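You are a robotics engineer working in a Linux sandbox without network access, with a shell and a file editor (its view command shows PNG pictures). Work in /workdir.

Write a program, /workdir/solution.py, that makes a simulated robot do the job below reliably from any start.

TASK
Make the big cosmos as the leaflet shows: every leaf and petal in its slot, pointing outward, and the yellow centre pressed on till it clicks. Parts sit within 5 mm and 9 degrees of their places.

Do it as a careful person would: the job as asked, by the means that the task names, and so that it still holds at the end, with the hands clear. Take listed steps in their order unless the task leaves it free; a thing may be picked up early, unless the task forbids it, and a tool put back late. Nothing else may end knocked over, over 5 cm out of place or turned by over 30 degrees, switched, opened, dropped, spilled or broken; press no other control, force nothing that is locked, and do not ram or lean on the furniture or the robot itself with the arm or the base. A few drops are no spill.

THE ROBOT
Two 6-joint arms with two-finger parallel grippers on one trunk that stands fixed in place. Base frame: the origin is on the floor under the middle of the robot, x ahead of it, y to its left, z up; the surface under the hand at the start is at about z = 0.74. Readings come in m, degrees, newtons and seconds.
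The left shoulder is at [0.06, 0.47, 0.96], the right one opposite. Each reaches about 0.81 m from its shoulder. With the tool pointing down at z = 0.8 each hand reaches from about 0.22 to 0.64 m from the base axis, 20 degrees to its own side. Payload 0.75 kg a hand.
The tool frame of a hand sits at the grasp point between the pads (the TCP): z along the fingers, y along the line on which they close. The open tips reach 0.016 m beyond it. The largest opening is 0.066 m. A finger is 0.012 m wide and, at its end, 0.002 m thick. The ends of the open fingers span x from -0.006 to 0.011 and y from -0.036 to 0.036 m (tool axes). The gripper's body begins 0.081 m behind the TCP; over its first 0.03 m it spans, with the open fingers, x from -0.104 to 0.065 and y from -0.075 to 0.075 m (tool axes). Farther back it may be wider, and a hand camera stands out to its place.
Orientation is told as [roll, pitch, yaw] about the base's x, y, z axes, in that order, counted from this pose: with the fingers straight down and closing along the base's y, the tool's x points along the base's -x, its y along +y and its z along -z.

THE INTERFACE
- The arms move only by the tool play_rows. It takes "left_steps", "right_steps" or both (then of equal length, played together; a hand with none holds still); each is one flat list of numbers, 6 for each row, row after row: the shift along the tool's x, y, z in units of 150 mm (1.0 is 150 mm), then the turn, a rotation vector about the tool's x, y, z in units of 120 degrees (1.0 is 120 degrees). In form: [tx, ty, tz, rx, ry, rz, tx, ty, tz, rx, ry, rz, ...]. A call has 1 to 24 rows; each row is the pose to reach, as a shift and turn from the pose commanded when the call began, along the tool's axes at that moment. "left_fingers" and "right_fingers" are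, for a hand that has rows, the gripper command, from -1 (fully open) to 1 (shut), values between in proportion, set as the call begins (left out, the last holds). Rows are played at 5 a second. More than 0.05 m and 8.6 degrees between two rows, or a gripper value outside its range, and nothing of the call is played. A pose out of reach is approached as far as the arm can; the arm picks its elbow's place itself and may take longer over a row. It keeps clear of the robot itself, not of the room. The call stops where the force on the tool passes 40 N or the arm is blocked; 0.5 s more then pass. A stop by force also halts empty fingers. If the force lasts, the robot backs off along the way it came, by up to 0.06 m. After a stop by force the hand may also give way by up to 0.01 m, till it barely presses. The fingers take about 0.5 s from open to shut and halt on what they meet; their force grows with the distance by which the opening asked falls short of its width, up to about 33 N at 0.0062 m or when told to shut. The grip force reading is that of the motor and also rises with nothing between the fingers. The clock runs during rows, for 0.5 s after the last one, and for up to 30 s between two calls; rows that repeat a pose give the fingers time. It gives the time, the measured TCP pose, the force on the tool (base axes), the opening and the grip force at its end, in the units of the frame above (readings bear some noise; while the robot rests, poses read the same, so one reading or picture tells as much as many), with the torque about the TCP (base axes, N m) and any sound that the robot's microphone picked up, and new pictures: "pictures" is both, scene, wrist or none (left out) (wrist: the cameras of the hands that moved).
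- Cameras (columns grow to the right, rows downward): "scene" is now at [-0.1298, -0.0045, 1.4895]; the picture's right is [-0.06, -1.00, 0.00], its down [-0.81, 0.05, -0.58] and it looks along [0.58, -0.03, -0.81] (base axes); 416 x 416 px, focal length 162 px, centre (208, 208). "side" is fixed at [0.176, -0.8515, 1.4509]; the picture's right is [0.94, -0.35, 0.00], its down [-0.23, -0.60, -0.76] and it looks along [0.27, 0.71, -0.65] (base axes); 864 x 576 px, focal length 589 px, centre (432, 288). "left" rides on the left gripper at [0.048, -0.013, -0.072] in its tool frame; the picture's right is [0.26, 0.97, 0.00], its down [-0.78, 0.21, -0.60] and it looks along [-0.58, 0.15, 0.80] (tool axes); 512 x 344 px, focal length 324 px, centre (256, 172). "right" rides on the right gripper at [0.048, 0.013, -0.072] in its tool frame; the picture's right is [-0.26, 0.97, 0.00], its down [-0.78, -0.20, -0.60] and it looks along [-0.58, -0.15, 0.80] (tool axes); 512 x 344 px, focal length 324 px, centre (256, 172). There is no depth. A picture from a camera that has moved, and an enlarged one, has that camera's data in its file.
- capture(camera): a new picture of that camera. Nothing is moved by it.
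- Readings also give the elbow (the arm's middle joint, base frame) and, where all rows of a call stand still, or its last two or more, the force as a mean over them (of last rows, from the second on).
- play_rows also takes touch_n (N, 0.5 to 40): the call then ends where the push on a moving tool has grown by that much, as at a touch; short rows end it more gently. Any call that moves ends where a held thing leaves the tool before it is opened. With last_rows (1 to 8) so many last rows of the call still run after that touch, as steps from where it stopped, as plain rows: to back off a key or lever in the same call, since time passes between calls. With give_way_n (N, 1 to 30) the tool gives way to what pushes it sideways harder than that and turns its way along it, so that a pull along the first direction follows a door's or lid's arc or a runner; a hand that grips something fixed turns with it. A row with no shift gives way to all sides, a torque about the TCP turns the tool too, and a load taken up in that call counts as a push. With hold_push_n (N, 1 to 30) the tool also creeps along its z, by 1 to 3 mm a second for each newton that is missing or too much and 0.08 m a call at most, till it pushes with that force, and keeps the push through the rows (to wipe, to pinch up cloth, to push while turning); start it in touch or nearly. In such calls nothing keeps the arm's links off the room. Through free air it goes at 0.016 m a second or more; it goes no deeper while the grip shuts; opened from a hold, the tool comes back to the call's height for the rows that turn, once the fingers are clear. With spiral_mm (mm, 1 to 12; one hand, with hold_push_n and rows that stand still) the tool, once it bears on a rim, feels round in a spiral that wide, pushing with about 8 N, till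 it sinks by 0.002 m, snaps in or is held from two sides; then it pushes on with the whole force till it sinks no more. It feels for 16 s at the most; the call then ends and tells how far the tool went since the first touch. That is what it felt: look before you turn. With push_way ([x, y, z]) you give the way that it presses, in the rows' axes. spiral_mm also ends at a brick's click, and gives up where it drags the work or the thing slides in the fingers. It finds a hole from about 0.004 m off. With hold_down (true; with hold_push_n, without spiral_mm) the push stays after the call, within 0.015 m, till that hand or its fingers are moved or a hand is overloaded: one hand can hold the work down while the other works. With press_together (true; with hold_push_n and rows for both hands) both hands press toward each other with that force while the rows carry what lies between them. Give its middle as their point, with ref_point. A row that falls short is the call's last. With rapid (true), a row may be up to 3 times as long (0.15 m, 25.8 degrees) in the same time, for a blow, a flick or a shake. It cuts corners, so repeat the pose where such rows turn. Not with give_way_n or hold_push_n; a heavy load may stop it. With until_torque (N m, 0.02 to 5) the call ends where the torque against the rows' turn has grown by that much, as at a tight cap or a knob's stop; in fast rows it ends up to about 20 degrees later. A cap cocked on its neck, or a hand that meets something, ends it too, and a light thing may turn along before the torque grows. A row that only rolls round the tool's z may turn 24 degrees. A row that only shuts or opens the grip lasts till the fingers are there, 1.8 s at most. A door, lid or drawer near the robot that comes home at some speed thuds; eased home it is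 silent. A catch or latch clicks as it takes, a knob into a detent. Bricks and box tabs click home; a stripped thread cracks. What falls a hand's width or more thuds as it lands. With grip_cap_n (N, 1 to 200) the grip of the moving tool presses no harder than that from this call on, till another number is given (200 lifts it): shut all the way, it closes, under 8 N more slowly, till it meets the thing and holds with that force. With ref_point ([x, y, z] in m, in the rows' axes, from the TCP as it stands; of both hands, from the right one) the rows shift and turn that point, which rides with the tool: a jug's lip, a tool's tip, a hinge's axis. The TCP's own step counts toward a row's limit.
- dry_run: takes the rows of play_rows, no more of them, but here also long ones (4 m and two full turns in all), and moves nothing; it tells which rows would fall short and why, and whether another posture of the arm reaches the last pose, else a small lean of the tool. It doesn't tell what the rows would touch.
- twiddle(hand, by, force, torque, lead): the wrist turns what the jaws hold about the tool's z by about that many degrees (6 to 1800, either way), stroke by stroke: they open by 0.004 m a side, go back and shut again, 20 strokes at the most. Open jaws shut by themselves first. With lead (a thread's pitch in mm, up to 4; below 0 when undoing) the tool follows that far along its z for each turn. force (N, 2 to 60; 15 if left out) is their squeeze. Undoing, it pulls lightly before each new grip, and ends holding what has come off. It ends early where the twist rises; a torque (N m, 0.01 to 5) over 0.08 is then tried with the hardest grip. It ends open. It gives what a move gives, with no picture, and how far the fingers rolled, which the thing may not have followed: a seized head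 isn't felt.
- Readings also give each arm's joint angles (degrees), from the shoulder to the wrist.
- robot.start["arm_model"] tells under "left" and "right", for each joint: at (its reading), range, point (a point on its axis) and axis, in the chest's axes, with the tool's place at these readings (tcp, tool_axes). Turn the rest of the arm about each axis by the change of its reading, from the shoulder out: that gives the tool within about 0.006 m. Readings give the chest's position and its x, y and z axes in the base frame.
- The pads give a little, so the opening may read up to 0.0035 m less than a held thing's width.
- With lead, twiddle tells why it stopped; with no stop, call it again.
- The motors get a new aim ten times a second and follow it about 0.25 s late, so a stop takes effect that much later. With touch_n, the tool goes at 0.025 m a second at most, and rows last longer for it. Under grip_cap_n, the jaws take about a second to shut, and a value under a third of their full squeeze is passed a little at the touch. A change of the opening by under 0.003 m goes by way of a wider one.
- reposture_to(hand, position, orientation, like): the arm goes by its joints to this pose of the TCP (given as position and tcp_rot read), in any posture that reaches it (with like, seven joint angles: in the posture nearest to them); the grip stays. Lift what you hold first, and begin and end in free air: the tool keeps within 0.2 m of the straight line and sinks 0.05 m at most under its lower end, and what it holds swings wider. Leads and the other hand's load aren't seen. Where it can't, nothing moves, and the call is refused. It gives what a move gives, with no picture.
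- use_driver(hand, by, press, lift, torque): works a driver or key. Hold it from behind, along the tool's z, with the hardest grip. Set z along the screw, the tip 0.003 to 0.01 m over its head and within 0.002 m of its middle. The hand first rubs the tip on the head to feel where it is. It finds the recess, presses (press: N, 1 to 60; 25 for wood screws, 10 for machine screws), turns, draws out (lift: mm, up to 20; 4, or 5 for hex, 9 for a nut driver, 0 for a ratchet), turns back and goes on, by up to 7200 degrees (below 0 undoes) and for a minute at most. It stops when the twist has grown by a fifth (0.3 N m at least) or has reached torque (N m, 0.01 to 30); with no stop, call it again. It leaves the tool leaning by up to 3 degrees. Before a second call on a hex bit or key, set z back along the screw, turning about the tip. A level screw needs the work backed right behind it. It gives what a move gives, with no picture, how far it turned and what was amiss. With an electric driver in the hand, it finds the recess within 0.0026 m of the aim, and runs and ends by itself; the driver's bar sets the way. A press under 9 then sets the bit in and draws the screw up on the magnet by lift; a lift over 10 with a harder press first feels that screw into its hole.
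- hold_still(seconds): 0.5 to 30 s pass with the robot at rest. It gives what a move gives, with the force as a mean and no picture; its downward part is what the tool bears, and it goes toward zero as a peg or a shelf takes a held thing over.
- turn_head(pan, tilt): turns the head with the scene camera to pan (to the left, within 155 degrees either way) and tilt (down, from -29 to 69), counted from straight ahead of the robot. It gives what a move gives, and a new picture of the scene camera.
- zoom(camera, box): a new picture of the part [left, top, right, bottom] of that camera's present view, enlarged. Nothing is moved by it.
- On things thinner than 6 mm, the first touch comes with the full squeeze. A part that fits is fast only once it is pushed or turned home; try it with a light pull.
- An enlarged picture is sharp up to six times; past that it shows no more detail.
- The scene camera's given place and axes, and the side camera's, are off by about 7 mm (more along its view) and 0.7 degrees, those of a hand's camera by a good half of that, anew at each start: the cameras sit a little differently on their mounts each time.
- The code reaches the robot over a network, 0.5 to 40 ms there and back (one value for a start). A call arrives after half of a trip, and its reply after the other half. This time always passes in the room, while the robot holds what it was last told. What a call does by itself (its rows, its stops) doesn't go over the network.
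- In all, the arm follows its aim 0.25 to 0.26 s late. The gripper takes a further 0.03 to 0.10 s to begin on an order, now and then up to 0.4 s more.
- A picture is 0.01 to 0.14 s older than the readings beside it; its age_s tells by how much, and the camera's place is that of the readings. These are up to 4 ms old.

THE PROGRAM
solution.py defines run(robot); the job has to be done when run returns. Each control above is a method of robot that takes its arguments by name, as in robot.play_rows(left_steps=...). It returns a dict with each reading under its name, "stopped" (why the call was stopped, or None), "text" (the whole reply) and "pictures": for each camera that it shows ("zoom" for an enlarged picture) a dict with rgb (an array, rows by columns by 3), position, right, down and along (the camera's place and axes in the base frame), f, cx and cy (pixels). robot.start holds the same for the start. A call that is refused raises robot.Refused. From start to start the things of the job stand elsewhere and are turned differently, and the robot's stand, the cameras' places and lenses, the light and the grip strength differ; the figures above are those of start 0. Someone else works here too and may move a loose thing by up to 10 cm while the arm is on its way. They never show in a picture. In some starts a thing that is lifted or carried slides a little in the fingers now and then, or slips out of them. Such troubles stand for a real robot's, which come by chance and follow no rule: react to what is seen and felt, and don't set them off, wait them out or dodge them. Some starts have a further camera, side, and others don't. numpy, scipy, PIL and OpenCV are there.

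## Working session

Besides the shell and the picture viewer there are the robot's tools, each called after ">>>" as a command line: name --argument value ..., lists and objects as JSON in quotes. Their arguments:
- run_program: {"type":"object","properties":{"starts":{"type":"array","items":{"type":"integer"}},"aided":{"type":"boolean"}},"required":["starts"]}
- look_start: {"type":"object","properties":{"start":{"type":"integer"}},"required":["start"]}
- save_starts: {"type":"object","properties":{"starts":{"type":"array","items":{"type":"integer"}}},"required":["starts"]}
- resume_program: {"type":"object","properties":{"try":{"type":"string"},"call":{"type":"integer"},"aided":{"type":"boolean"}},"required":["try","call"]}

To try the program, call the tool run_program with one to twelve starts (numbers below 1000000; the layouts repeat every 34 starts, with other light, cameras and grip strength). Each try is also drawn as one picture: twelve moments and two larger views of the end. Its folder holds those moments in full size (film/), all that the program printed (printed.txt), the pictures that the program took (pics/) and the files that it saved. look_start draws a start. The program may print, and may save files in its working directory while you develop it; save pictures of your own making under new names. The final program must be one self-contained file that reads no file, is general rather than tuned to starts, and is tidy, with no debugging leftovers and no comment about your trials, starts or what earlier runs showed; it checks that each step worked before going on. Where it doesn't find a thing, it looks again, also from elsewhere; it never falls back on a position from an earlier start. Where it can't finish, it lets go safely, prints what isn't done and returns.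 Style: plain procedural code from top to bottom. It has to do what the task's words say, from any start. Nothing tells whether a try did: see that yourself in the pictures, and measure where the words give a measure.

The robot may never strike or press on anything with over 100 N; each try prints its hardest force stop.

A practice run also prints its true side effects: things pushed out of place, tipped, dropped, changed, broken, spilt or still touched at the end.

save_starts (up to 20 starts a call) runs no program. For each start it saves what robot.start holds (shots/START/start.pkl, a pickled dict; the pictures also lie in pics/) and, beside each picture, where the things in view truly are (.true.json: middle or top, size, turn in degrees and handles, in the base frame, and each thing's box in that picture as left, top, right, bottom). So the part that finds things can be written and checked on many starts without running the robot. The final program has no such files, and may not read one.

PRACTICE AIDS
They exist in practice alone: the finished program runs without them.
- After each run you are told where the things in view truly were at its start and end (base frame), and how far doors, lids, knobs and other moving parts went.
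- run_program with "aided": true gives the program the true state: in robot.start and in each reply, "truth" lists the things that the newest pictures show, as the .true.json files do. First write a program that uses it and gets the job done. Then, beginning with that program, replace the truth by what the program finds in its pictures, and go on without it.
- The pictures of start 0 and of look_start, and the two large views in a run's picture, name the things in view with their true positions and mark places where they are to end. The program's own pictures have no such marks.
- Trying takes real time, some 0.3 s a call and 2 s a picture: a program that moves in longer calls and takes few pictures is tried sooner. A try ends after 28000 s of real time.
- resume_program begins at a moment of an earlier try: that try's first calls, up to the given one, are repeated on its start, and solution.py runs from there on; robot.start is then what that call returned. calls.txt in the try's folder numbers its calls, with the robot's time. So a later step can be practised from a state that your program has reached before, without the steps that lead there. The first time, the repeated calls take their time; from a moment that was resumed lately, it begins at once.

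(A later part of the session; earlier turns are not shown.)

View /workdir/tmp/a.png

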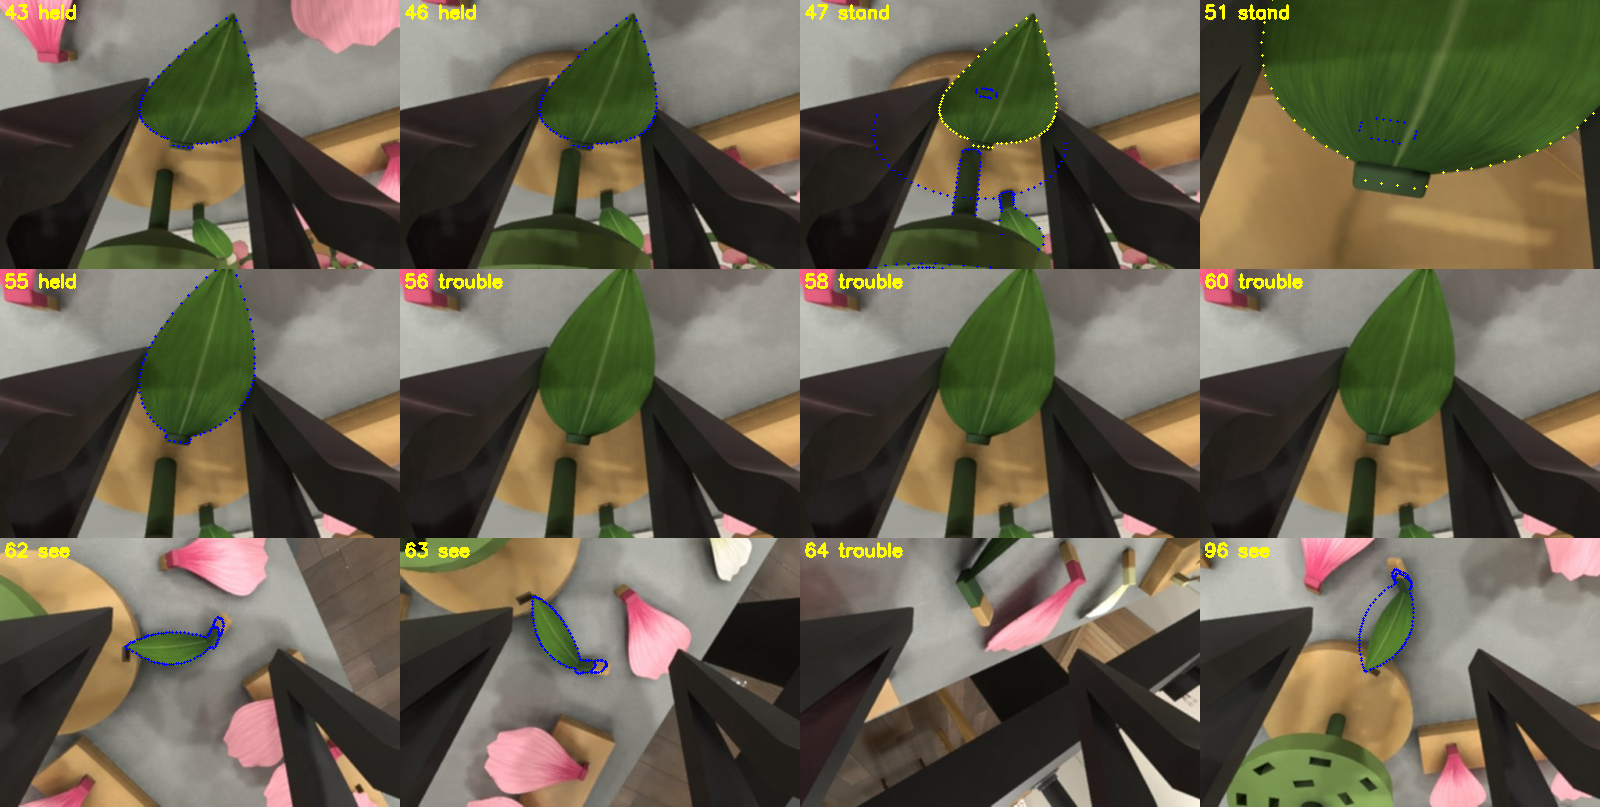

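```bash
cd /workdir; ls; wc -l src/*.py; cat src/a_geom.py src/b_model.py
```

```text
__pycache__
dev
mk.sh
pics
runs
shots
solution.py
src
src_025
src_026
src_027
src_028
src_before_ctx
start0
tmp
tools
  130 src/a_geom.py
  169 src/b_model.py
  371 src/c_vision.py
  196 src/d_motion.py
  188 src/e_world.py
  443 src/f_plan.py
  384 src/g_act.py
  120 src/h_run.py
 2001 total
from types import SimpleNamespace as Record

import cv2
import numpy as np
from scipy import ndimage
from scipy.spatial.transform import Rotation

MM = 0.001
DEG = np.pi / 180
TABLE = 0.74
UP = np.array([0.0, 0.0, 1.0])
DOWN = np.diag([-1.0, 1.0, -1.0, 1.0])
RANDOM = np.random.default_rng(0)


class Trouble(Exception):
    """A step did not go as planned."""


# ---------------------------------------------------------------- poses (4 x 4, stackable)

def shift(x=0.0, y=0.0, z=0.0):
    x, y, z = np.broadcast_arrays(x, y, z)
    T = np.tile(np.eye(4), x.shape + (1, 1))
    T[..., :3, 3] = np.stack([x, y, z], -1)
    return T


def turn(axis, angle):
    i, j = {"x": (1, 2), "y": (2, 0), "z": (0, 1)}[axis]
    T = np.tile(np.eye(4), np.shape(angle) + (1, 1))
    T[..., i, i] = T[..., j, j] = np.cos(angle)
    T[..., j, i], T[..., i, j] = np.sin(angle), -np.sin(angle)
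    return T


def inv(T):
    return np.linalg.inv(T)


def carry(T, points):
    """Points (n x 3) as the pose or poses T carry them."""
    return points @ np.swapaxes(T[..., :3, :3], -1, -2) + T[..., None, :3, 3]


def nudged(T, step):
    """T shifted by step[:3] and turned about its own origin by step[3:], in the outer axes."""
    step = np.asarray(step, float)
    out = np.broadcast_to(T, np.broadcast_shapes(T.shape, step.shape[:-1] + (4, 4))).copy()
    out[..., :3, 3] += step[..., :3]
    if step.shape[-1] == 6:
        out[..., :3, :3] = Rotation.from_rotvec(step[..., 3:]).as_matrix() @ out[..., :3, :3]
    return out


def raised(T, distance):
    return nudged(T, [0, 0, distance])


def drawn_back(T, distance):
    return T @ shift(0, 0, -distance)


def gap(A, B):
    """The step that nudges A onto B."""
    return np.r_[B[:3, 3] - A[:3, 3], Rotation.from_matrix(B[:3, :3] @ A[:3, :3].T).as_rotvec()]


def norm(v):
    return np.linalg.norm(v, axis=-1)


def grid(*axes):
    return [a.ravel() for a in np.meshgrid(*axes, indexing="ij")]


def in_batches(function, items, size):
    """function(items), worked out a batch at a time to spare memory."""
    return np.hstack([[]] + [function(items[k:k + size]) for k in range(0, len(items), size)])


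def heading(T):
    """Direction of a part's blade on the table, taken from its crosswise axis."""
    return np.arctan2(-T[..., 0, 1], T[..., 1, 1])


# ---------------------------------------------------------------- arm kinematics

UPPER, BEND, FORE, WRIST = np.hypot(0.0595, 0.3), np.arctan2(0.0595, 0.3), 0.3, 0.1998
JOINT_LOW = np.array([-170, -95, 16, -120, 13, -163]) * DEG
JOINT_HIGH = np.array([170, 67, 170, 120, 119, 163]) * DEG


def wrist_of(arm, T):
    return T[..., :3, 3] - WRIST * T[..., :3, 2] - arm.shoulder


def arm_frame(wrist):
    """The first three joint angles for a wrist place, and the forearm's axes."""
    elbow = np.arccos(np.clip((norm(wrist) ** 2 - UPPER ** 2 - FORE ** 2) / (2 * UPPER * FORE), -1, 1))
    waist = np.arctan2(wrist[..., 1], wrist[..., 0])
    lift = (np.arctan2(norm(wrist[..., :2]), wrist[..., 2]) - BEND
            - np.arctan2(FORE * np.sin(elbow), UPPER + FORE * np.cos(elbow)))
    return [waist, lift, elbow + BEND], turn("z", waist) @ turn("y", lift + elbow + BEND)


def joints_for(arm, T):
    first, forearm = arm_frame(wrist_of(arm, T))
    M = np.swapaxes(forearm, -1, -2) @ T
    return np.stack(first + [np.arctan2(M[..., 1, 2], M[..., 0, 2]), np.arccos(np.clip(M[..., 2, 2], -1, 1)),
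                             np.arctan2(M[..., 2, 1], -M[..., 2, 0])], -1)


def tool_at(arm, wrist, last):
    """The tool's pose for a wrist place and the last three joint angles."""
    T = arm_frame(wrist)[1] @ turn("z", last[..., 0]) @ turn("y", last[..., 1]) @ turn("z", last[..., 2])
    T[..., :3, 3] = arm.shoulder + wrist + WRIST * T[..., :3, 2]
    return T


def tool_for(arm, q):
    lift, fold = q[..., 1] + BEND, q[..., 1] + q[..., 2]
    radius, z = UPPER * np.sin(lift) + FORE * np.sin(fold), UPPER * np.cos(lift) + FORE * np.cos(fold)
    return tool_at(arm, np.stack([radius * np.cos(q[..., 0]), radius * np.sin(q[..., 0]), z], -1), q[..., 3:])


def joint_room(arm, T):
    """How far the joints stay from their limits."""
    q = joints_for(arm, T)
    return np.minimum(q - JOINT_LOW, JOINT_HIGH - q).min(-1)


# ---------------------------------------------------------------- shapes

def box(xs, ys, zs):
    """All points with these coordinates, which are given in mm."""
    return np.c_[tuple(grid(xs, ys, zs))] * MM


def arc(radius, z, angles):
    c, s = np.cos(angles), np.sin(angles)
    return np.c_[radius * c, radius * s, z + 0 * c], np.c_[-s, c, 0 * c]


def rings(*profile, count=36):
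    """Points round the z axis for each (radius, z) in mm."""
    return np.vstack([arc(radius * MM, z * MM, np.arange(count) * 2 * np.pi / count)[0] for radius, z in profile])


def mirrored(points):
    return np.vstack([points, points * [1, -1, 1]])


# A leaf or petal has its origin under its tab, z along the tab and x toward the blade.
HALF_X, HALF_Y, CHAMFER, TAB, COLLAR = 2.9 * MM, 5.9 * MM, 3 * MM, 16 * MM, 29.9 * MM
RIMS = {  # one half of each blade's rim, in mm
    "large": [(3.1, 6.4, 28.3), (9.1, 8.4, 30.3), (16.2, 12.1, 32.6), (24.5, 17.4, 35.5), (34.8, 24.1, 38.9),
              (42.2, 28.5, 41.3), (50.2, 31.8, 43.6), (56.8, 32.4, 45.2), (62.5, 31.1, 46.1), (71.5, 24.3, 46.3),
              (82.6, 17, 46.5), (83.1, 12.7, 45), (82.6, 8.5, 43.4), (87.8, 0, 44.6)],
    "small": [(3.6, 6.5, 29.7), (6.6, 7.4, 32.3), (12.2, 10.2, 36.9), (16.3, 12.6, 40.1), (20.9, 15.4, 43.6),
              (25, 17.6, 46.6), (29.3, 19.3, 49.4), (33.6, 19.8, 51.9), (37.3, 18.9, 53.6), (45.1, 13.3, 55.1),
              (48.5, 10.7, 55.5), (48.8, 8, 54.4), (48.5, 5.3, 53.5), (51.6, 0, 54.2)],
    "leaf": [(2.2, 6.4, 30.8), (8.5, 12.2, 34.4), (16.9, 16.9, 38.7), (25.8, 19.7, 42.9), (32.9, 20.4, 45.7),
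             (39.2, 20, 47.9), (45.4, 18.6, 49.7), (52.3, 16, 51.2), (60.8, 11.7, 52.3), (69, 6.2, 52.5),
             (76.7, 0, 52.5)]}
RIMS = {kind: np.array(rim) * MM for kind, rim in RIMS.items()}
BLADES = {kind: np.polyfit(rim[:-2, 0], rim[:-2, 2], 1) for kind, rim in RIMS.items()}  # z as a line in x
LYING = {"large": 27 * DEG, "small": 47 * DEG, "leaf": 34 * DEG, "centre": 0.0}  # tilt when resting on the table
FALLEN = {"large": (31, 63, 194), "small": (40, 67, 211), "leaf": (45, 60, 204)}  # keeled over, on its side, its back
HEAD = shift(0, 0, COLLAR)

# The yellow centre has its origin in the middle of its flat underside.
DOME = rings((19.3, 0), (19.3, 13.5), (15.3, 18.2), (8, 21.5), (1, 22.6))

PIECES = {kind: [box((-2.9, 2.9), (-5.9, 5.9), heights) for heights in ((0, 16), (16, 30))]
          + [mirrored(rim[k:k + 2]) for k in range(len(rim) - 1)] for kind, rim in RIMS.items()}
PIECES["centre"] = [DOME]
BODY = {kind: np.vstack([PIECES[kind][0], mirrored(rim), rim * [1, 0, 1]]) for kind, rim in RIMS.items()}
BODY["centre"] = rings((19.3, 0), (18, 16), count=12)

# The stand has its origin in the middle of the green disc's top.
DISC_R, DISC_H, BOSS_R, PEG_H = 54 * MM, 14 * MM, 8 * MM, 27 * MM
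BASE_R, BASE_TOP, STAND_H, RACK_H = 75 * MM, -95 * MM, 125 * MM, 20 * MM
BASE, STEM, DISC = rings((75, -125), (75, -95)), rings((8, -95), (8, 29)), rings((54, 0), (54, -14), (10, -30))
BOSS, PEG = rings((8, 0), (8, 17), count=24), rings((3.9, 17), (3.9, 24.5), (2.6, 27), count=16)
SLOT_X, SLOT_Y, DEPTH, PEG_DEPTH = 3.3 * MM, 6.3 * MM, 14 * MM, 9.5 * MM
SLOTS = {"leaf": turn("z", np.array([-20, -160]) * DEG) @ shift(66 * MM, 0, BASE_TOP),  # in the leaflet's order
         "large": turn("z", np.arange(0, 360, 45) * DEG) @ shift(45 * MM),
         "small": turn("z", np.arange(18, 360, 72) * DEG) @ shift(25 * MM),
         "centre": shift(0, 0, [PEG_H])}
ORDER = list(SLOTS)
SEATS = {kind: slots @ shift(0, 0, -PEG_DEPTH if kind == "centre" else -DEPTH) for kind, slots in SLOTS.items()}
SLUMP = shift(-0.55 * MM) @ turn("y", 3.7 * DEG)  # a seated part leans outward as far as its slot lets it

# The hand, in the tool frame. A finger's y counts from its inner face.
PAD = np.array([3.4, 0, 17]) * MM  # between the fingertips
FINGER = np.vstack([box((-1.5, 8.5), (0, 2.5), (17.4,)), box((-24, 22), (6, 28), (-45,)),
                    box((-24, 22), (8, 36), (-62,))])
FINGERTIP = np.vstack([box((-1.5, 8.5), (0, 2.5), (17,)), box((-5, 10.5), (1, 7), (7,)),
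                       box((-9, 13), (2, 12), (-5,)), box((-14, 1, 16), (3, 18), (-20,))])
HAND = np.vstack([box((-20, 0, 22), (-38, -15, 15, 38), (-40,)), box((-20, 27), np.linspace(-75, 75, 7), (-68,)),
                  box((-20, 27), (-75, 75), (-100,)), box((-114, -88, -62, -40), (-22, 0, 22), (-90,)),
                  box((-114,), (-22, 0, 22), (-135,)), box((48, 68), (-26, 0, 26), (-68,)),
                  box((68,), (-26, 0, 26), (-94,)), rings((42, -150), (42, -220), count=8)])


def segments(pieces):
    """Sample points and their tangents along straight pieces (from, to, count)."""
    a, b, count = (np.repeat(column, [piece[2] for piece in pieces], 0) for column in zip(*pieces))
    along = (np.hstack([np.arange(piece[2]) for piece in pieces]) + 0.5) / count * 0.9 + 0.05
    return a + (b - a) * along[:, None], (b - a) / norm(b - a)[:, None]


def finger_edges(opening):
    corners = np.array([(7.96, 0.24, 17.38), (-1.23, 0.1, 17.13), (-12.17, 3.08, -14),
                        (8.58, 2.48, 16.59), (14.88, 15.42, -14)]) * MM + [0, opening / 2, 0]
    return segments([(c[i], c[j], count) for c in (corners, corners * [1, -1, 1])
                     for i, j, count in ((0, 1, 4), (1, 2, 12), (3, 4, 10))])


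def seen_from(eye, points):
    """Where the points show to an eye that looks at the origin, in units of its focal length."""
    rays = (points - eye) @ np.linalg.svd(eye[None])[2].T
    return rays[:, 1:] / np.maximum(abs(rays[:, :1]), 0.01)


def silhouette(points, eye):
    """The outline of a convex body from the place eye."""
    outline = points[cv2.convexHull(seen_from(eye, points).astype("f4"), returnPoints=False)[:, 0]]
    return segments([(a, b, 1 + int(norm(b - a) / 0.004)) for a, b in zip(outline, np.roll(outline, 1, 0))])


def unhidden(points, pieces, eye):
    """Which of the points no convex piece hides from the place eye."""
    def pixels(places):
        return np.clip(seen_from(eye, places) * 200 + 250, 0, 499).astype("i4")

    depths = np.full((500, 500), np.inf, "f4")
    for piece in sorted(pieces, key=lambda piece: -norm(piece - eye).max()):
        cv2.fillConvexPoly(depths, cv2.convexHull(pixels(piece)), float(norm(piece - eye).max()))
    columns, rows = pixels(points).T
    return norm(points - eye) < cv2.erode(depths, np.ones((3, 3)))[rows, columns] + 2 * MM


OUTLINES = {kind: segments([(a, b, 3) for half in (rim, rim * [1, -1, 1]) for a, b in zip(half, half[1:])])
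            for kind, rim in RIMS.items()}


def part_edges(kind, eye, with_tab=True):
    """The edges of a part that show from the place eye."""
    if kind == "centre":
        return silhouette(DOME, eye)
    corners = [(HALF_X, HALF_Y), (-HALF_X, HALF_Y), (-HALF_X, -HALF_Y), (HALF_X, -HALF_Y)]
    facing = [eye[1] > HALF_Y, eye[0] < -HALF_X, eye[1] < -HALF_Y, eye[0] > HALF_X]
    pieces = []
    for i, (c, d) in enumerate(zip(corners, corners[1:] + corners[:1])):
        if facing[i] != facing[i - 1]:
            pieces.append(((*c, TAB + MM), (*c, COLLAR - MM), 6))
            if with_tab:
                pieces.append(((*c, CHAMFER + MM), (*c, TAB - MM), 6))
        if facing[i]:
            pieces.append(((*c, TAB), (*d, TAB), 5))
            if with_tab:
                pieces.append(((*c, CHAMFER), (*d, CHAMFER), 5))
        elif i != 3:
            pieces.append(((*c, COLLAR), (*d, COLLAR), 4))
    rim, (slope, level), (points, tangents) = RIMS[kind], BLADES[kind], segments(pieces)
    under, over = (p @ [-slope, 0, 1] - level for p in (points, eye))
    x, y, _ = (points + (eye - points) * (under / (under - over))[:, None]).T
    seen = (under * over > 0) | (abs(y) > np.interp(x, rim[:, 0], rim[:, 1], -1, -1) + MM)
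    return np.vstack([points[seen], OUTLINES[kind][0]]), np.vstack([tangents[seen], OUTLINES[kind][1]])


def blade_points(kind, across, wider=0.0):
    rim = RIMS[kind][1:-1] + [0, wider, 0]
    return np.vstack([rim * [1, share, 1] for share in across])


INSIDE = {kind: blade_points(kind, (-0.8, -0.3, 0.3, 0.8)) for kind in RIMS}
AROUND = {kind: np.vstack([blade_points(kind, (1, -1), 5 * MM), rim[-1] + box((5,), (-8, 0, 8), (0,))])
          for kind, rim in RIMS.items()}
INSIDE["centre"], AROUND["centre"] = rings((6, 10), (15, 10), count=12), rings((29, 10), count=24)
MIDDLE = {kind: points.mean(0) for kind, points in INSIDE.items()}


def slot_edges(slots):
    points, tangents = segments(
        [((s * SLOT_X, -4.5 * MM, 0), (s * SLOT_X, 4.5 * MM, 0), 5) for s in (1, -1)]
        + [((-2 * MM, s * SLOT_Y, 0), (2 * MM, s * SLOT_Y, 0), 3) for s in (1, -1)])
    return carry(slots, points).reshape(-1, 3), (tangents @ np.swapaxes(slots[:, :3, :3], 1, 2)).reshape(-1, 3)


def pieces_at(kind, T):
    return [carry(T, piece) for piece in PIECES[kind]]


def seated_pieces(stand, filled):
    return [piece for kind in SEATS for seat in SEATS[kind][filled[kind]]
            for piece in pieces_at(kind, stand @ seat @ SLUMP)]
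```

```bash
cd /workdir; cat src/c_vision.py
```

```text
# ---------------------------------------------------------------- pictures

def soft(x):
    return 0.5 + 0.5 * np.tanh(x)


def tint_of(rgb):
    """A camera's colour cast, from a picture that shows mostly the grey table."""
    pixels = np.log(rgb[::3, ::3].reshape(-1, 3) + 6.0)
    pixels, tint = pixels[pixels.mean(1) > 4.1], np.zeros(3)
    for spread in (0.35, 0.15, 0.08):
        tint = np.median(pixels[np.ptp(pixels - tint, axis=1) < spread], axis=0)
    return tint - tint.mean()


def make_view(picture, tint):
    """A picture with its camera's pose, and its colours as logarithms relative to the grey table."""
    u, _, v = np.linalg.svd(np.c_[picture["right"], picture["down"], picture["along"]])
    T = shift(*picture["position"])
    T[:3, :3] = u @ v
    rgb = cv2.GaussianBlur(picture["rgb"].astype("f4"), (0, 0), 0.7)
    log = (np.log(rgb + 6) - tint).astype("f4")
    light = log.mean(2)
    table = np.median(np.r_[light[(np.ptp(log, axis=2) < 0.08) & (light > 4.1)], np.full(300, 5.0)])
    return Record(T=T, f=picture["f"], centre=np.array([picture["cx"], picture["cy"]]), rgb=rgb,
                  red=log[..., 0] - log[..., 1], blue=log[..., 2] - log[..., 1], light=light - np.float32(table),
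                  clear=np.ones_like(light), colours={}, masked={}, tool=None)


def project(view, points):
    q = (points - view.T[:3, 3]) @ view.T[:3, :3]
    return q[..., :2] / np.maximum(q[..., 2:], 0.01) * view.f + view.centre


def cast(view, pixels, z):
    """Where the rays of these pixels meet the height z."""
    rays = np.c_[(pixels - view.centre) / view.f, np.ones(len(pixels))] @ view.T[:3, :3].T
    return view.T[:3, 3] + rays * ((z - view.T[2, 3]) / np.minimum(rays[:, 2], -0.05))[:, None]


def sample(image, pixels, outside=0.0):
    flat = (pixels.reshape(-1, 2) - 0.5).astype("f4")
    count = len(flat)
    flat = np.vstack([flat, np.zeros((-count % 1024 + 1024, 2), "f4")]).reshape(-1, 1024, 2)
    out = cv2.remap(image, flat, None, cv2.INTER_LINEAR, borderMode=cv2.BORDER_CONSTANT, borderValue=(outside,) * 3)
    return out.reshape(-1, *image.shape[2:])[:count].reshape(pixels.shape[:-1] + image.shape[2:])


def blot(view, image, pieces, margin):
    """A copy of the image with these convex pieces blacked out, and a margin (pixels) round them."""
    image = image.copy()
    for piece in pieces:
        hull = cv2.convexHull(np.clip(project(view, piece), -9000, 9000).astype("i4"))
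        cv2.fillConvexPoly(image, hull, 0)
        cv2.polylines(image, [hull], True, 0, 2 * margin + 1)
    return image


def hide(view, pieces, margin=1):
    """The view with all that these pieces cover marked as telling nothing."""
    return Record(**{**vars(view), "clear": blot(view, view.clear, pieces, margin), "masked": {}})


def in_sight(view, points):
    return sample(view.clear, project(view, points)) > 0.7


def wide_blur(image):
    small = cv2.resize(image.astype("f4"), None, fx=1 / 8, fy=1 / 8, interpolation=cv2.INTER_AREA)
    return cv2.resize(cv2.GaussianBlur(small, (0, 0), 4), image.shape[::-1])


def colour(view, name):
    """How well each pixel fits a material, from 0 to 1."""
    if name not in view.colours:
        red, blue, light = view.red, view.blue, view.light
        if name == "large":
            fit = soft((red - 0.19) / 0.04) * soft((blue - 0.1 * red + 0.07) / 0.05) * soft((light + 1.5) / 0.2)
        elif name == "leaf":
            fit = soft((-red - 0.14) / 0.05) * soft((-blue - 0.2) / 0.08)
        elif name == "disc":
            fit = soft((0.13 - abs(red + 0.2)) / 0.03) * soft((-blue - 0.25) / 0.06) * soft((light + 0.85) / 0.1)
        elif name == "stem":
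            fit = colour(view, "leaf") * soft((-light - 0.75) / 0.15)
        elif name == "wood":
            fit = soft((red - 0.12) / 0.04) * soft((-blue - 0.2) / 0.05) * soft((blue + 1.0) / 0.1)
        elif name == "centre":
            fit = soft((red - 0.14) / 0.05) * soft((0.55 - red) / 0.05) * soft((-blue - 0.95) / 0.15)
        elif name == "pale":
            fit = soft((0.11 - abs(red)) / 0.03) * soft((-blue - 0.17) / 0.05) * soft((blue + 0.75) / 0.1)
        elif name == "grey":
            fit = soft((0.1 - abs(red)) / 0.03) * soft((0.11 - abs(blue)) / 0.03) * soft((light + 1.0) / 0.1)
        elif name == "cream":
            fit = soft((red - blue - 0.1) / 0.02) * soft((0.26 - red + blue) / 0.02) * soft((light + 0.8) / 0.1)
        elif name == "edge":
            grey = np.log(view.rgb + 8)
            fit = soft(((cv2.dilate(grey, np.ones((5, 5))) - cv2.erode(grey, np.ones((5, 5)))).max(2) - 0.14) / 0.05)
        elif name == "light":
            fit = np.clip(light, -1.5, 0)
        else:
            ground = np.zeros_like(light)
            for _ in range(2):
                table = colour(view, "grey") * (light < ground + 0.2)
                ground = wide_blur(table * light) / (wide_blur(table) + 0.02)
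            fit = soft((light - ground - 0.17) / 0.06) * soft((0.12 - abs(red)) / 0.03) * soft((blue + 0.6) / 0.1)
        view.colours[name] = fit.astype("f4")
    return view.colours[name]


def share(view, name, poses, points):
    """For each pose, the share of these points that shows a material. Hidden points count for little."""
    if name not in view.masked:
        view.masked[name] = np.dstack([colour(view, name) * view.clear, view.clear])
    if len(poses) > 4000 or not len(poses):
        return in_batches(lambda some: share(view, name, some, points), poses, 4000)
    lens = np.c_[view.f * np.eye(3, 2), np.r_[view.centre - 0.5, 1]] @ inv(view.T)[:3]
    x, y, z = np.moveaxis(lens @ poses, 1, 0).astype("f4") @ np.c_[points, np.ones(len(points))].T.astype("f4")
    z = np.maximum(z, 0.01)
    fit, seen = cv2.reduce(cv2.remap(view.masked[name], x / z, y / z, cv2.INTER_LINEAR), 1, cv2.REDUCE_AVG)[:, 0].T
    return fit / (0.25 + 0.75 * seen)


# ---------------------------------------------------------------- fitting a shape to a picture

def spread_of(mm, degrees):
    return np.r_[np.broadcast_to(mm, 3) * MM, np.broadcast_to(degrees, 3) * DEG]


def polish(score, T, spread, rounds=7, count=160):
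    """Climb score(poses) from the pose T by ever smaller random steps."""
    for k in range(rounds):
        steps = RANDOM.normal(size=(count, 6)) * spread * 0.72 ** k
        steps[0] = 0
        poses = nudged(T, steps)
        scores = score(poses)
        T = poses[scores.argmax()]
    return T, float(scores.max())


def find_edges(view, points, tangents, reach):
    """For each point, the strongest edge across its tangent within reach (pixels)."""
    def change(values):
        step = values[:, 8:] - values[:, :-8]
        return np.nan_to_num(norm(step - 0.7 * step.mean(-1, keepdims=True)))

    at = project(view, points)
    along = project(view, points + 1e-4 * tangents) - at
    normal = along[:, ::-1] * [1, -1] / (norm(along)[:, None] + 1e-12)
    steps = np.arange(-4 * np.ceil(reach) - 12, 4 * np.ceil(reach) + 13) / 4
    across = at[:, None] + normal[:, None] * steps[:, None]
    profile = sample(view.rgb, across, np.nan)
    strength, steps, rows = change(np.log(profile + 8)), steps[4:-4], np.arange(len(at))
    peak = (strength[:, 5:-5] >= strength[:, 6:-4]) & (strength[:, 5:-5] >= strength[:, 4:-6])
    peak &= sample(view.clear, across[:, 9:-9]) > 0.7
    best = (peak * np.sqrt(strength[:, 5:-5]) * np.exp(-0.5 * (steps[5:-5] / reach) ** 2)).argmax(1) + 5
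    near = best[:, None] + np.arange(-5, 6)
    slope = change(profile)[rows[:, None], near]
    weight = np.maximum(slope - 0.75 * slope.max(1, keepdims=True), 0) + 1e-9
    offset = (weight * steps[near]).sum(1) / weight.sum(1)
    found = peak[rows, best - 5] & (strength[rows, best] > 0.035) & np.isfinite(profile).all((1, 2))
    return at + normal * offset[:, None], normal, found


def fit_edges(views, edges, T, spread, reaches):
    """Move the pose T till its edges(eye) lie on edges of the pictures.

    spread tells how far it may move along and about its own axes, reaches how far (mm) each round looks.
    Gives the pose and the share of the edge points in sight that were met.
    """
    prior, met = T, 0.0
    for reach in reaches:
        matches = []
        for view in views:
            points, tangents = edges((inv(T) @ view.T)[:3, 3])
            seen = in_sight(view, carry(T, points))
            if seen.any():
                points, tangents = points[seen], tangents[seen] @ T[:3, :3].T
                pixels = np.clip(reach * MM * view.f / np.median(norm(carry(T, points) - view.T[:3, 3])), 1.5, 60)
                matches.append((view, points, *find_edges(view, carry(T, points), tangents, pixels), pixels / 3))
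        if not matches:
            return T, 0.0
        for _ in range(3):
            tries = T @ nudged(np.eye(4), np.vstack([np.zeros(6), 1e-5 * np.eye(6)]))
            miss = np.hstack([((project(view, carry(tries, points)) - target) * normal).sum(-1) / noise + 1e3 * ~found
                              for view, points, target, normal, found, noise in matches])
            slope = (miss[1:] - miss[0]) / 1e-5
            weight = (miss[0] < 500) / (1 + miss[0] ** 2) ** 1.5
            pull = np.diag(1 / spread ** 2)
            step = np.linalg.solve((slope * weight) @ slope.T + pull,
                                   pull @ gap(np.eye(4), inv(T) @ prior) - (slope * weight) @ miss[0])
            T = T @ nudged(np.eye(4), step)
        met = float((abs(miss[0]) < 1.5).sum() / max(miss.shape[1], 25))
    return T, met


# ---------------------------------------------------------------- finding the parts

STALK = {"large": "large", "small": "pale", "leaf": "stem"}
ON_COLLAR, ON_TAB = box((0,), (-3, 3), (19, 23, 27)), box((0,), (-3, 3), (4, 8, 12))
BESIDE_STALK = box((0,), (-10, 10), (8, 16, 24)), box((-8, 8), (0,), (8, 15, 22))


def part_score(view, kind, poses):
    """How well the picture fits a part at each of these poses (about 1 at best).

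    A blade that is seen edge-on or in the shade shows little colour; then the stalk and the outline count.
    """
    def at(name, points):
        return share(view, name, poses, points)

    blade = at(kind, INSIDE[kind]) - 0.8 * at(kind, AROUND[kind])
    if kind == "centre":
        return blade - at("small", rings((22, 10), count=24))
    collar, tab = at(STALK[kind], ON_COLLAR), at("wood", ON_TAB)
    stalk = collar - np.minimum(*(at(STALK[kind], points) for points in BESIDE_STALK))
    outline = at("edge", OUTLINES[kind][0][1::3])
    return np.maximum(0.75 * blade + 0.25 * stalk + 0.1 * tab, stalk * tab * (0.2 + 0.55 * outline + 0.2 * blade))


def candidates(view, kind, showing, anchor, pitch, near, within, fits):
    """Resting poses of a part that have its point anchor where the picture is showing something, and that fit."""
    pixels = np.argwhere((showing * view.clear)[::2, ::2] > 0.6)[:, ::-1] * 2 + 0.5
    spins, found = turn("z", np.arange(0, 360, 360 if kind == "centre" else 15) * DEG), []
    for rest in resting_poses(kind):
        x, y, z = carry(rest, anchor[None])[0]
        places = np.unique(np.round(cast(view, pixels, z)[:, :2] / pitch), axis=0) * pitch
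        keep = (places[:, 0] > 0.2) & (places[:, 0] < 0.8) & (abs(places[:, 1]) < 0.72)
        places = places[keep if near is None else norm(places - near[:2]) < within]
        poses = (shift(places[:, :1], places[:, 1:]) @ spins @ shift(-x, -y) @ rest).reshape(-1, 4, 4)
        poses = poses[fits(poses)]
        found.append(poses[part_score(view, kind, poses) > 0.25])
    return np.concatenate(found)


def on_ground(kind, poses, level=TABLE):
    """The poses raised or lowered till the part touches that level."""
    return shift(0, 0, level - carry(poses, BODY[kind])[..., 2].min(-1)) @ poses


def resting_poses(kind):
    """How a part rests: upright in a rack, lying on the table or a rack, or as it may after a fall."""
    if kind == "centre":
        return shift(0, 0, TABLE + np.array([0, RACK_H]))
    tilts = np.array([4 * DEG, *(LYING[kind] + np.array([0, -13, 12, 0]) * DEG)])
    poses = shift(0, 0, TABLE + np.array([6, 2, 2, 21, 22]) * MM) @ turn("y", tilts)
    keel, side, back = np.array(FALLEN[kind]) * DEG
    fallen = turn("x", [keel, -keel, side, -side, 0]) @ turn("y", [*tilts[[1, 1]], -np.pi / 2, -np.pi / 2, back])
    return np.concatenate([poses, on_ground(kind, fallen)])


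def find_parts(view, kind, most, near=None, within=np.inf):
    """The poses that fit a part of this kind best, with their scores. What one explains is wiped for the next."""
    def score(T):
        return part_score(view, kind, T @ inv(middle)) - 0.03 * (T[:, 2, 2] < 0.3) - 0.03 * abs(T[:, 2, 1])

    own = {name: colour(view, name) for name in (kind, STALK.get(kind, kind))}
    view = Record(**{**vars(view), "colours": {**view.colours, **own}, "masked": {}})
    middle, found = shift(*MIDDLE[kind]), []
    poses = candidates(view, kind, own[kind], MIDDLE[kind], 0.008, near, within,
                       lambda T: share(view, kind, T, INSIDE[kind][::3]) > 0.3)
    if kind != "centre":
        by_wood = own[STALK[kind]] * cv2.dilate(colour(view, "wood"), np.ones((7, 7)))
        more = candidates(view, kind, by_wood, (TAB + 2 * MM) * UP, 0.004, near, within + 0.04,
                          lambda T: share(view, STALK[kind], T, ON_COLLAR) * share(view, "wood", T, ON_TAB) > 0.5)
        poses = np.concatenate([poses, more])
    poses = poses @ middle
    scores, places = score(poses), cast(view, project(view, poses[:, :3, 3]), TABLE + RACK_H)
    while len(found) < most and scores.max(initial=0) > 0.3:
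        distance = norm(places - places[scores.argmax()])
        starts, left, rough, fine = poses[distance < 0.025], scores[distance < 0.025], [], []
        while len(rough) < 12 and left.max() > max(0.25, scores.max() - 0.3):
            first = starts[left.argmax()]
            rough.append(polish(score, first, spread_of((3, 3, 1), 0 if kind == "centre" else (3, 3, 7))))
            left[norm((starts - first)[:, :3, :2].reshape(-1, 6)) < 0.4] = -1
        for T, fit in sorted(rough, key=lambda t: -t[1])[:6]:
            T, met = fit_part([view], kind, T @ inv(middle), spread_of(2, 3), (2.5, 1.5, 0.8))
            fine.append((T, 0.7 * fit + 0.3 * met))
        found.append(max(fine, key=lambda t: t[1]))
        view.colours |= {name: blot(view, colour(view, name), pieces_at(kind, found[-1][0]), 2) for name in own}
        view.masked = {}
        around = (distance < 0.09) & (scores > 0.25)
        scores[around] = np.minimum(scores[around], score(poses[around]))
        scores[distance < 0.01] = -1
    return sorted(found, key=lambda t: -t[1])


def fit_part(views, kind, T, spread, reaches=(3, 2, 1.2, 0.8, 0.6), with_tab=True):
    def edges(eye):
        points, tangents = part_edges(kind, eye + pivot[:3, 3], with_tab)
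        return points - pivot[:3, 3], tangents

    pivot = np.eye(4) if kind == "centre" else HEAD
    T, met = fit_edges(views, edges, T @ pivot, spread * (np.repeat([1, 0.3], 3) if kind == "centre" else 1), reaches)
    return T @ inv(pivot), met


# ---------------------------------------------------------------- finding the stand

def empty_slots(filled, kinds=("leaf", "large", "small")):
    return np.concatenate([SLOTS[kind][~filled[kind]] for kind in kinds])


def stand_edges(filled, eye):
    """The edges of the stand and of the parts in it that show from the place eye."""
    toward, all_round = np.arctan2(eye[1], eye[0]), np.arange(0, 360, 6) * DEG
    sides = toward + np.arccos(min(BOSS_R / norm(eye[:2]), 1)) * np.array([1, -1])
    outlines = [slot_edges(empty_slots(filled)), arc(DISC_R, 0, all_round), silhouette(BOSS, eye), silhouette(PEG, eye),
                arc(BASE_R, BASE_TOP, all_round[norm(eye[:2]) * np.cos(all_round - toward) < BASE_R]),
                arc(BOSS_R, BASE_TOP, toward + np.arange(-60, 61, 20) * DEG),
                segments([(foot, foot + [0, 0, 0.053], 12) for foot in arc(BOSS_R, BASE_TOP + 2 * MM, sides)[0]])]
    for kind in RIMS:
        for seat in SEATS[kind][filled[kind]] @ SLUMP:
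            points, tangents = part_edges(kind, (inv(seat) @ np.r_[eye, 1])[:3], with_tab=False)
            keep = (points[:, 0] < HALF_X + MM) | (np.arange(len(points)) % 6 == 0)
            outlines.append((carry(seat, points[keep]), tangents[keep] @ seat[:3, :3].T))
    points, tangents = (np.vstack(part) for part in zip(*outlines))
    through = points + (eye - points) * (points[:, 2:] + DISC_H / 2) / (points[:, 2:] - eye[2])
    under_disc = (points[:, 2] < -MM) & (norm(through[:, :2]) < DISC_R + 12 * MM)
    seen = ~under_disc & unhidden(points, [BOSS, PEG, *seated_pieces(np.eye(4), filled)], eye)
    return points[seen], tangents[seen]


def fit_stand(views, T, filled, spread, reaches):
    return fit_edges(views, lambda eye: stand_edges(filled, eye), T, spread, reaches)


def disc_score(view, poses):
    return (share(view, "disc", poses, rings((35, 0), (51, 0), (51, -14), count=24))
            - share(view, "disc", poses, rings((63, -7), count=24)))


def stand_score(view, poses, filled):
    """How well the picture fits the disc, its empty slots and the petals in the others."""
    def at(slots, points):
        return carry(slots, points).reshape(-1, 3)

    score = disc_score(view, poses)
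    for kind in RIMS:
        empty, seats = SLOTS[kind][~filled[kind]], SEATS[kind][filled[kind]]
        if len(empty):
            score += 0.1 * len(empty) * (share(view, "light", poses, at(empty, box((0,), (-9, 9), (0,))))
                                         - share(view, "light", poses, at(empty, box((0,), (-4, 0, 4), (0,)))))
        if len(seats):
            score += 0.12 * len(seats) * (share(view, kind, poses, at(seats, INSIDE[kind][::3]))
                                          - share(view, kind, poses, at(seats, AROUND[kind][::3])))
    return score


def track_stand(view, T, filled, mm):
    """The stand's pose and score, looking only near the pose T."""
    return polish(lambda poses: stand_score(view, poses, filled), T, spread_of(mm, (1.5, 1.5, 2.5)), 8, 250)


def find_stand(view, filled):
    """The stand's pose and score, looking everywhere."""
    pixels = np.argwhere(colour(view, "disc")[::2, ::2] > 0.6)[:, ::-1] * 2 + 0.5
    places = np.unique(np.round(cast(view, pixels, TABLE + STAND_H)[:, :2] / 0.004), axis=0) * 0.004
    places = places[(places[:, 0] > 0.2) & (places[:, 0] < 0.8)]
    if not len(places):
        return None, 0.0
    poses = shift(*places.T, TABLE + STAND_H)
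    rough = disc_score(view, poses) + filled["large"].mean() * share(view, "large", poses, rings((100, 28)))
    x, y, yaw = grid(np.arange(-3, 4) * 3 * MM, np.arange(-3, 4) * 3 * MM, np.arange(0, 360, 3) * DEG)
    poses = poses[rough.argmax()] @ shift(x, y) @ turn("z", yaw)
    scores, tries = stand_score(view, poses, filled), []
    for _ in range(6):
        tries.append(polish(lambda T: stand_score(view, T, filled), poses[scores.argmax()], spread_of(2, 1.5)))
        scores[np.cos(yaw - yaw[scores.argmax()]) > 0.95] = -9
    return max(tries, key=lambda t: t[1])
```

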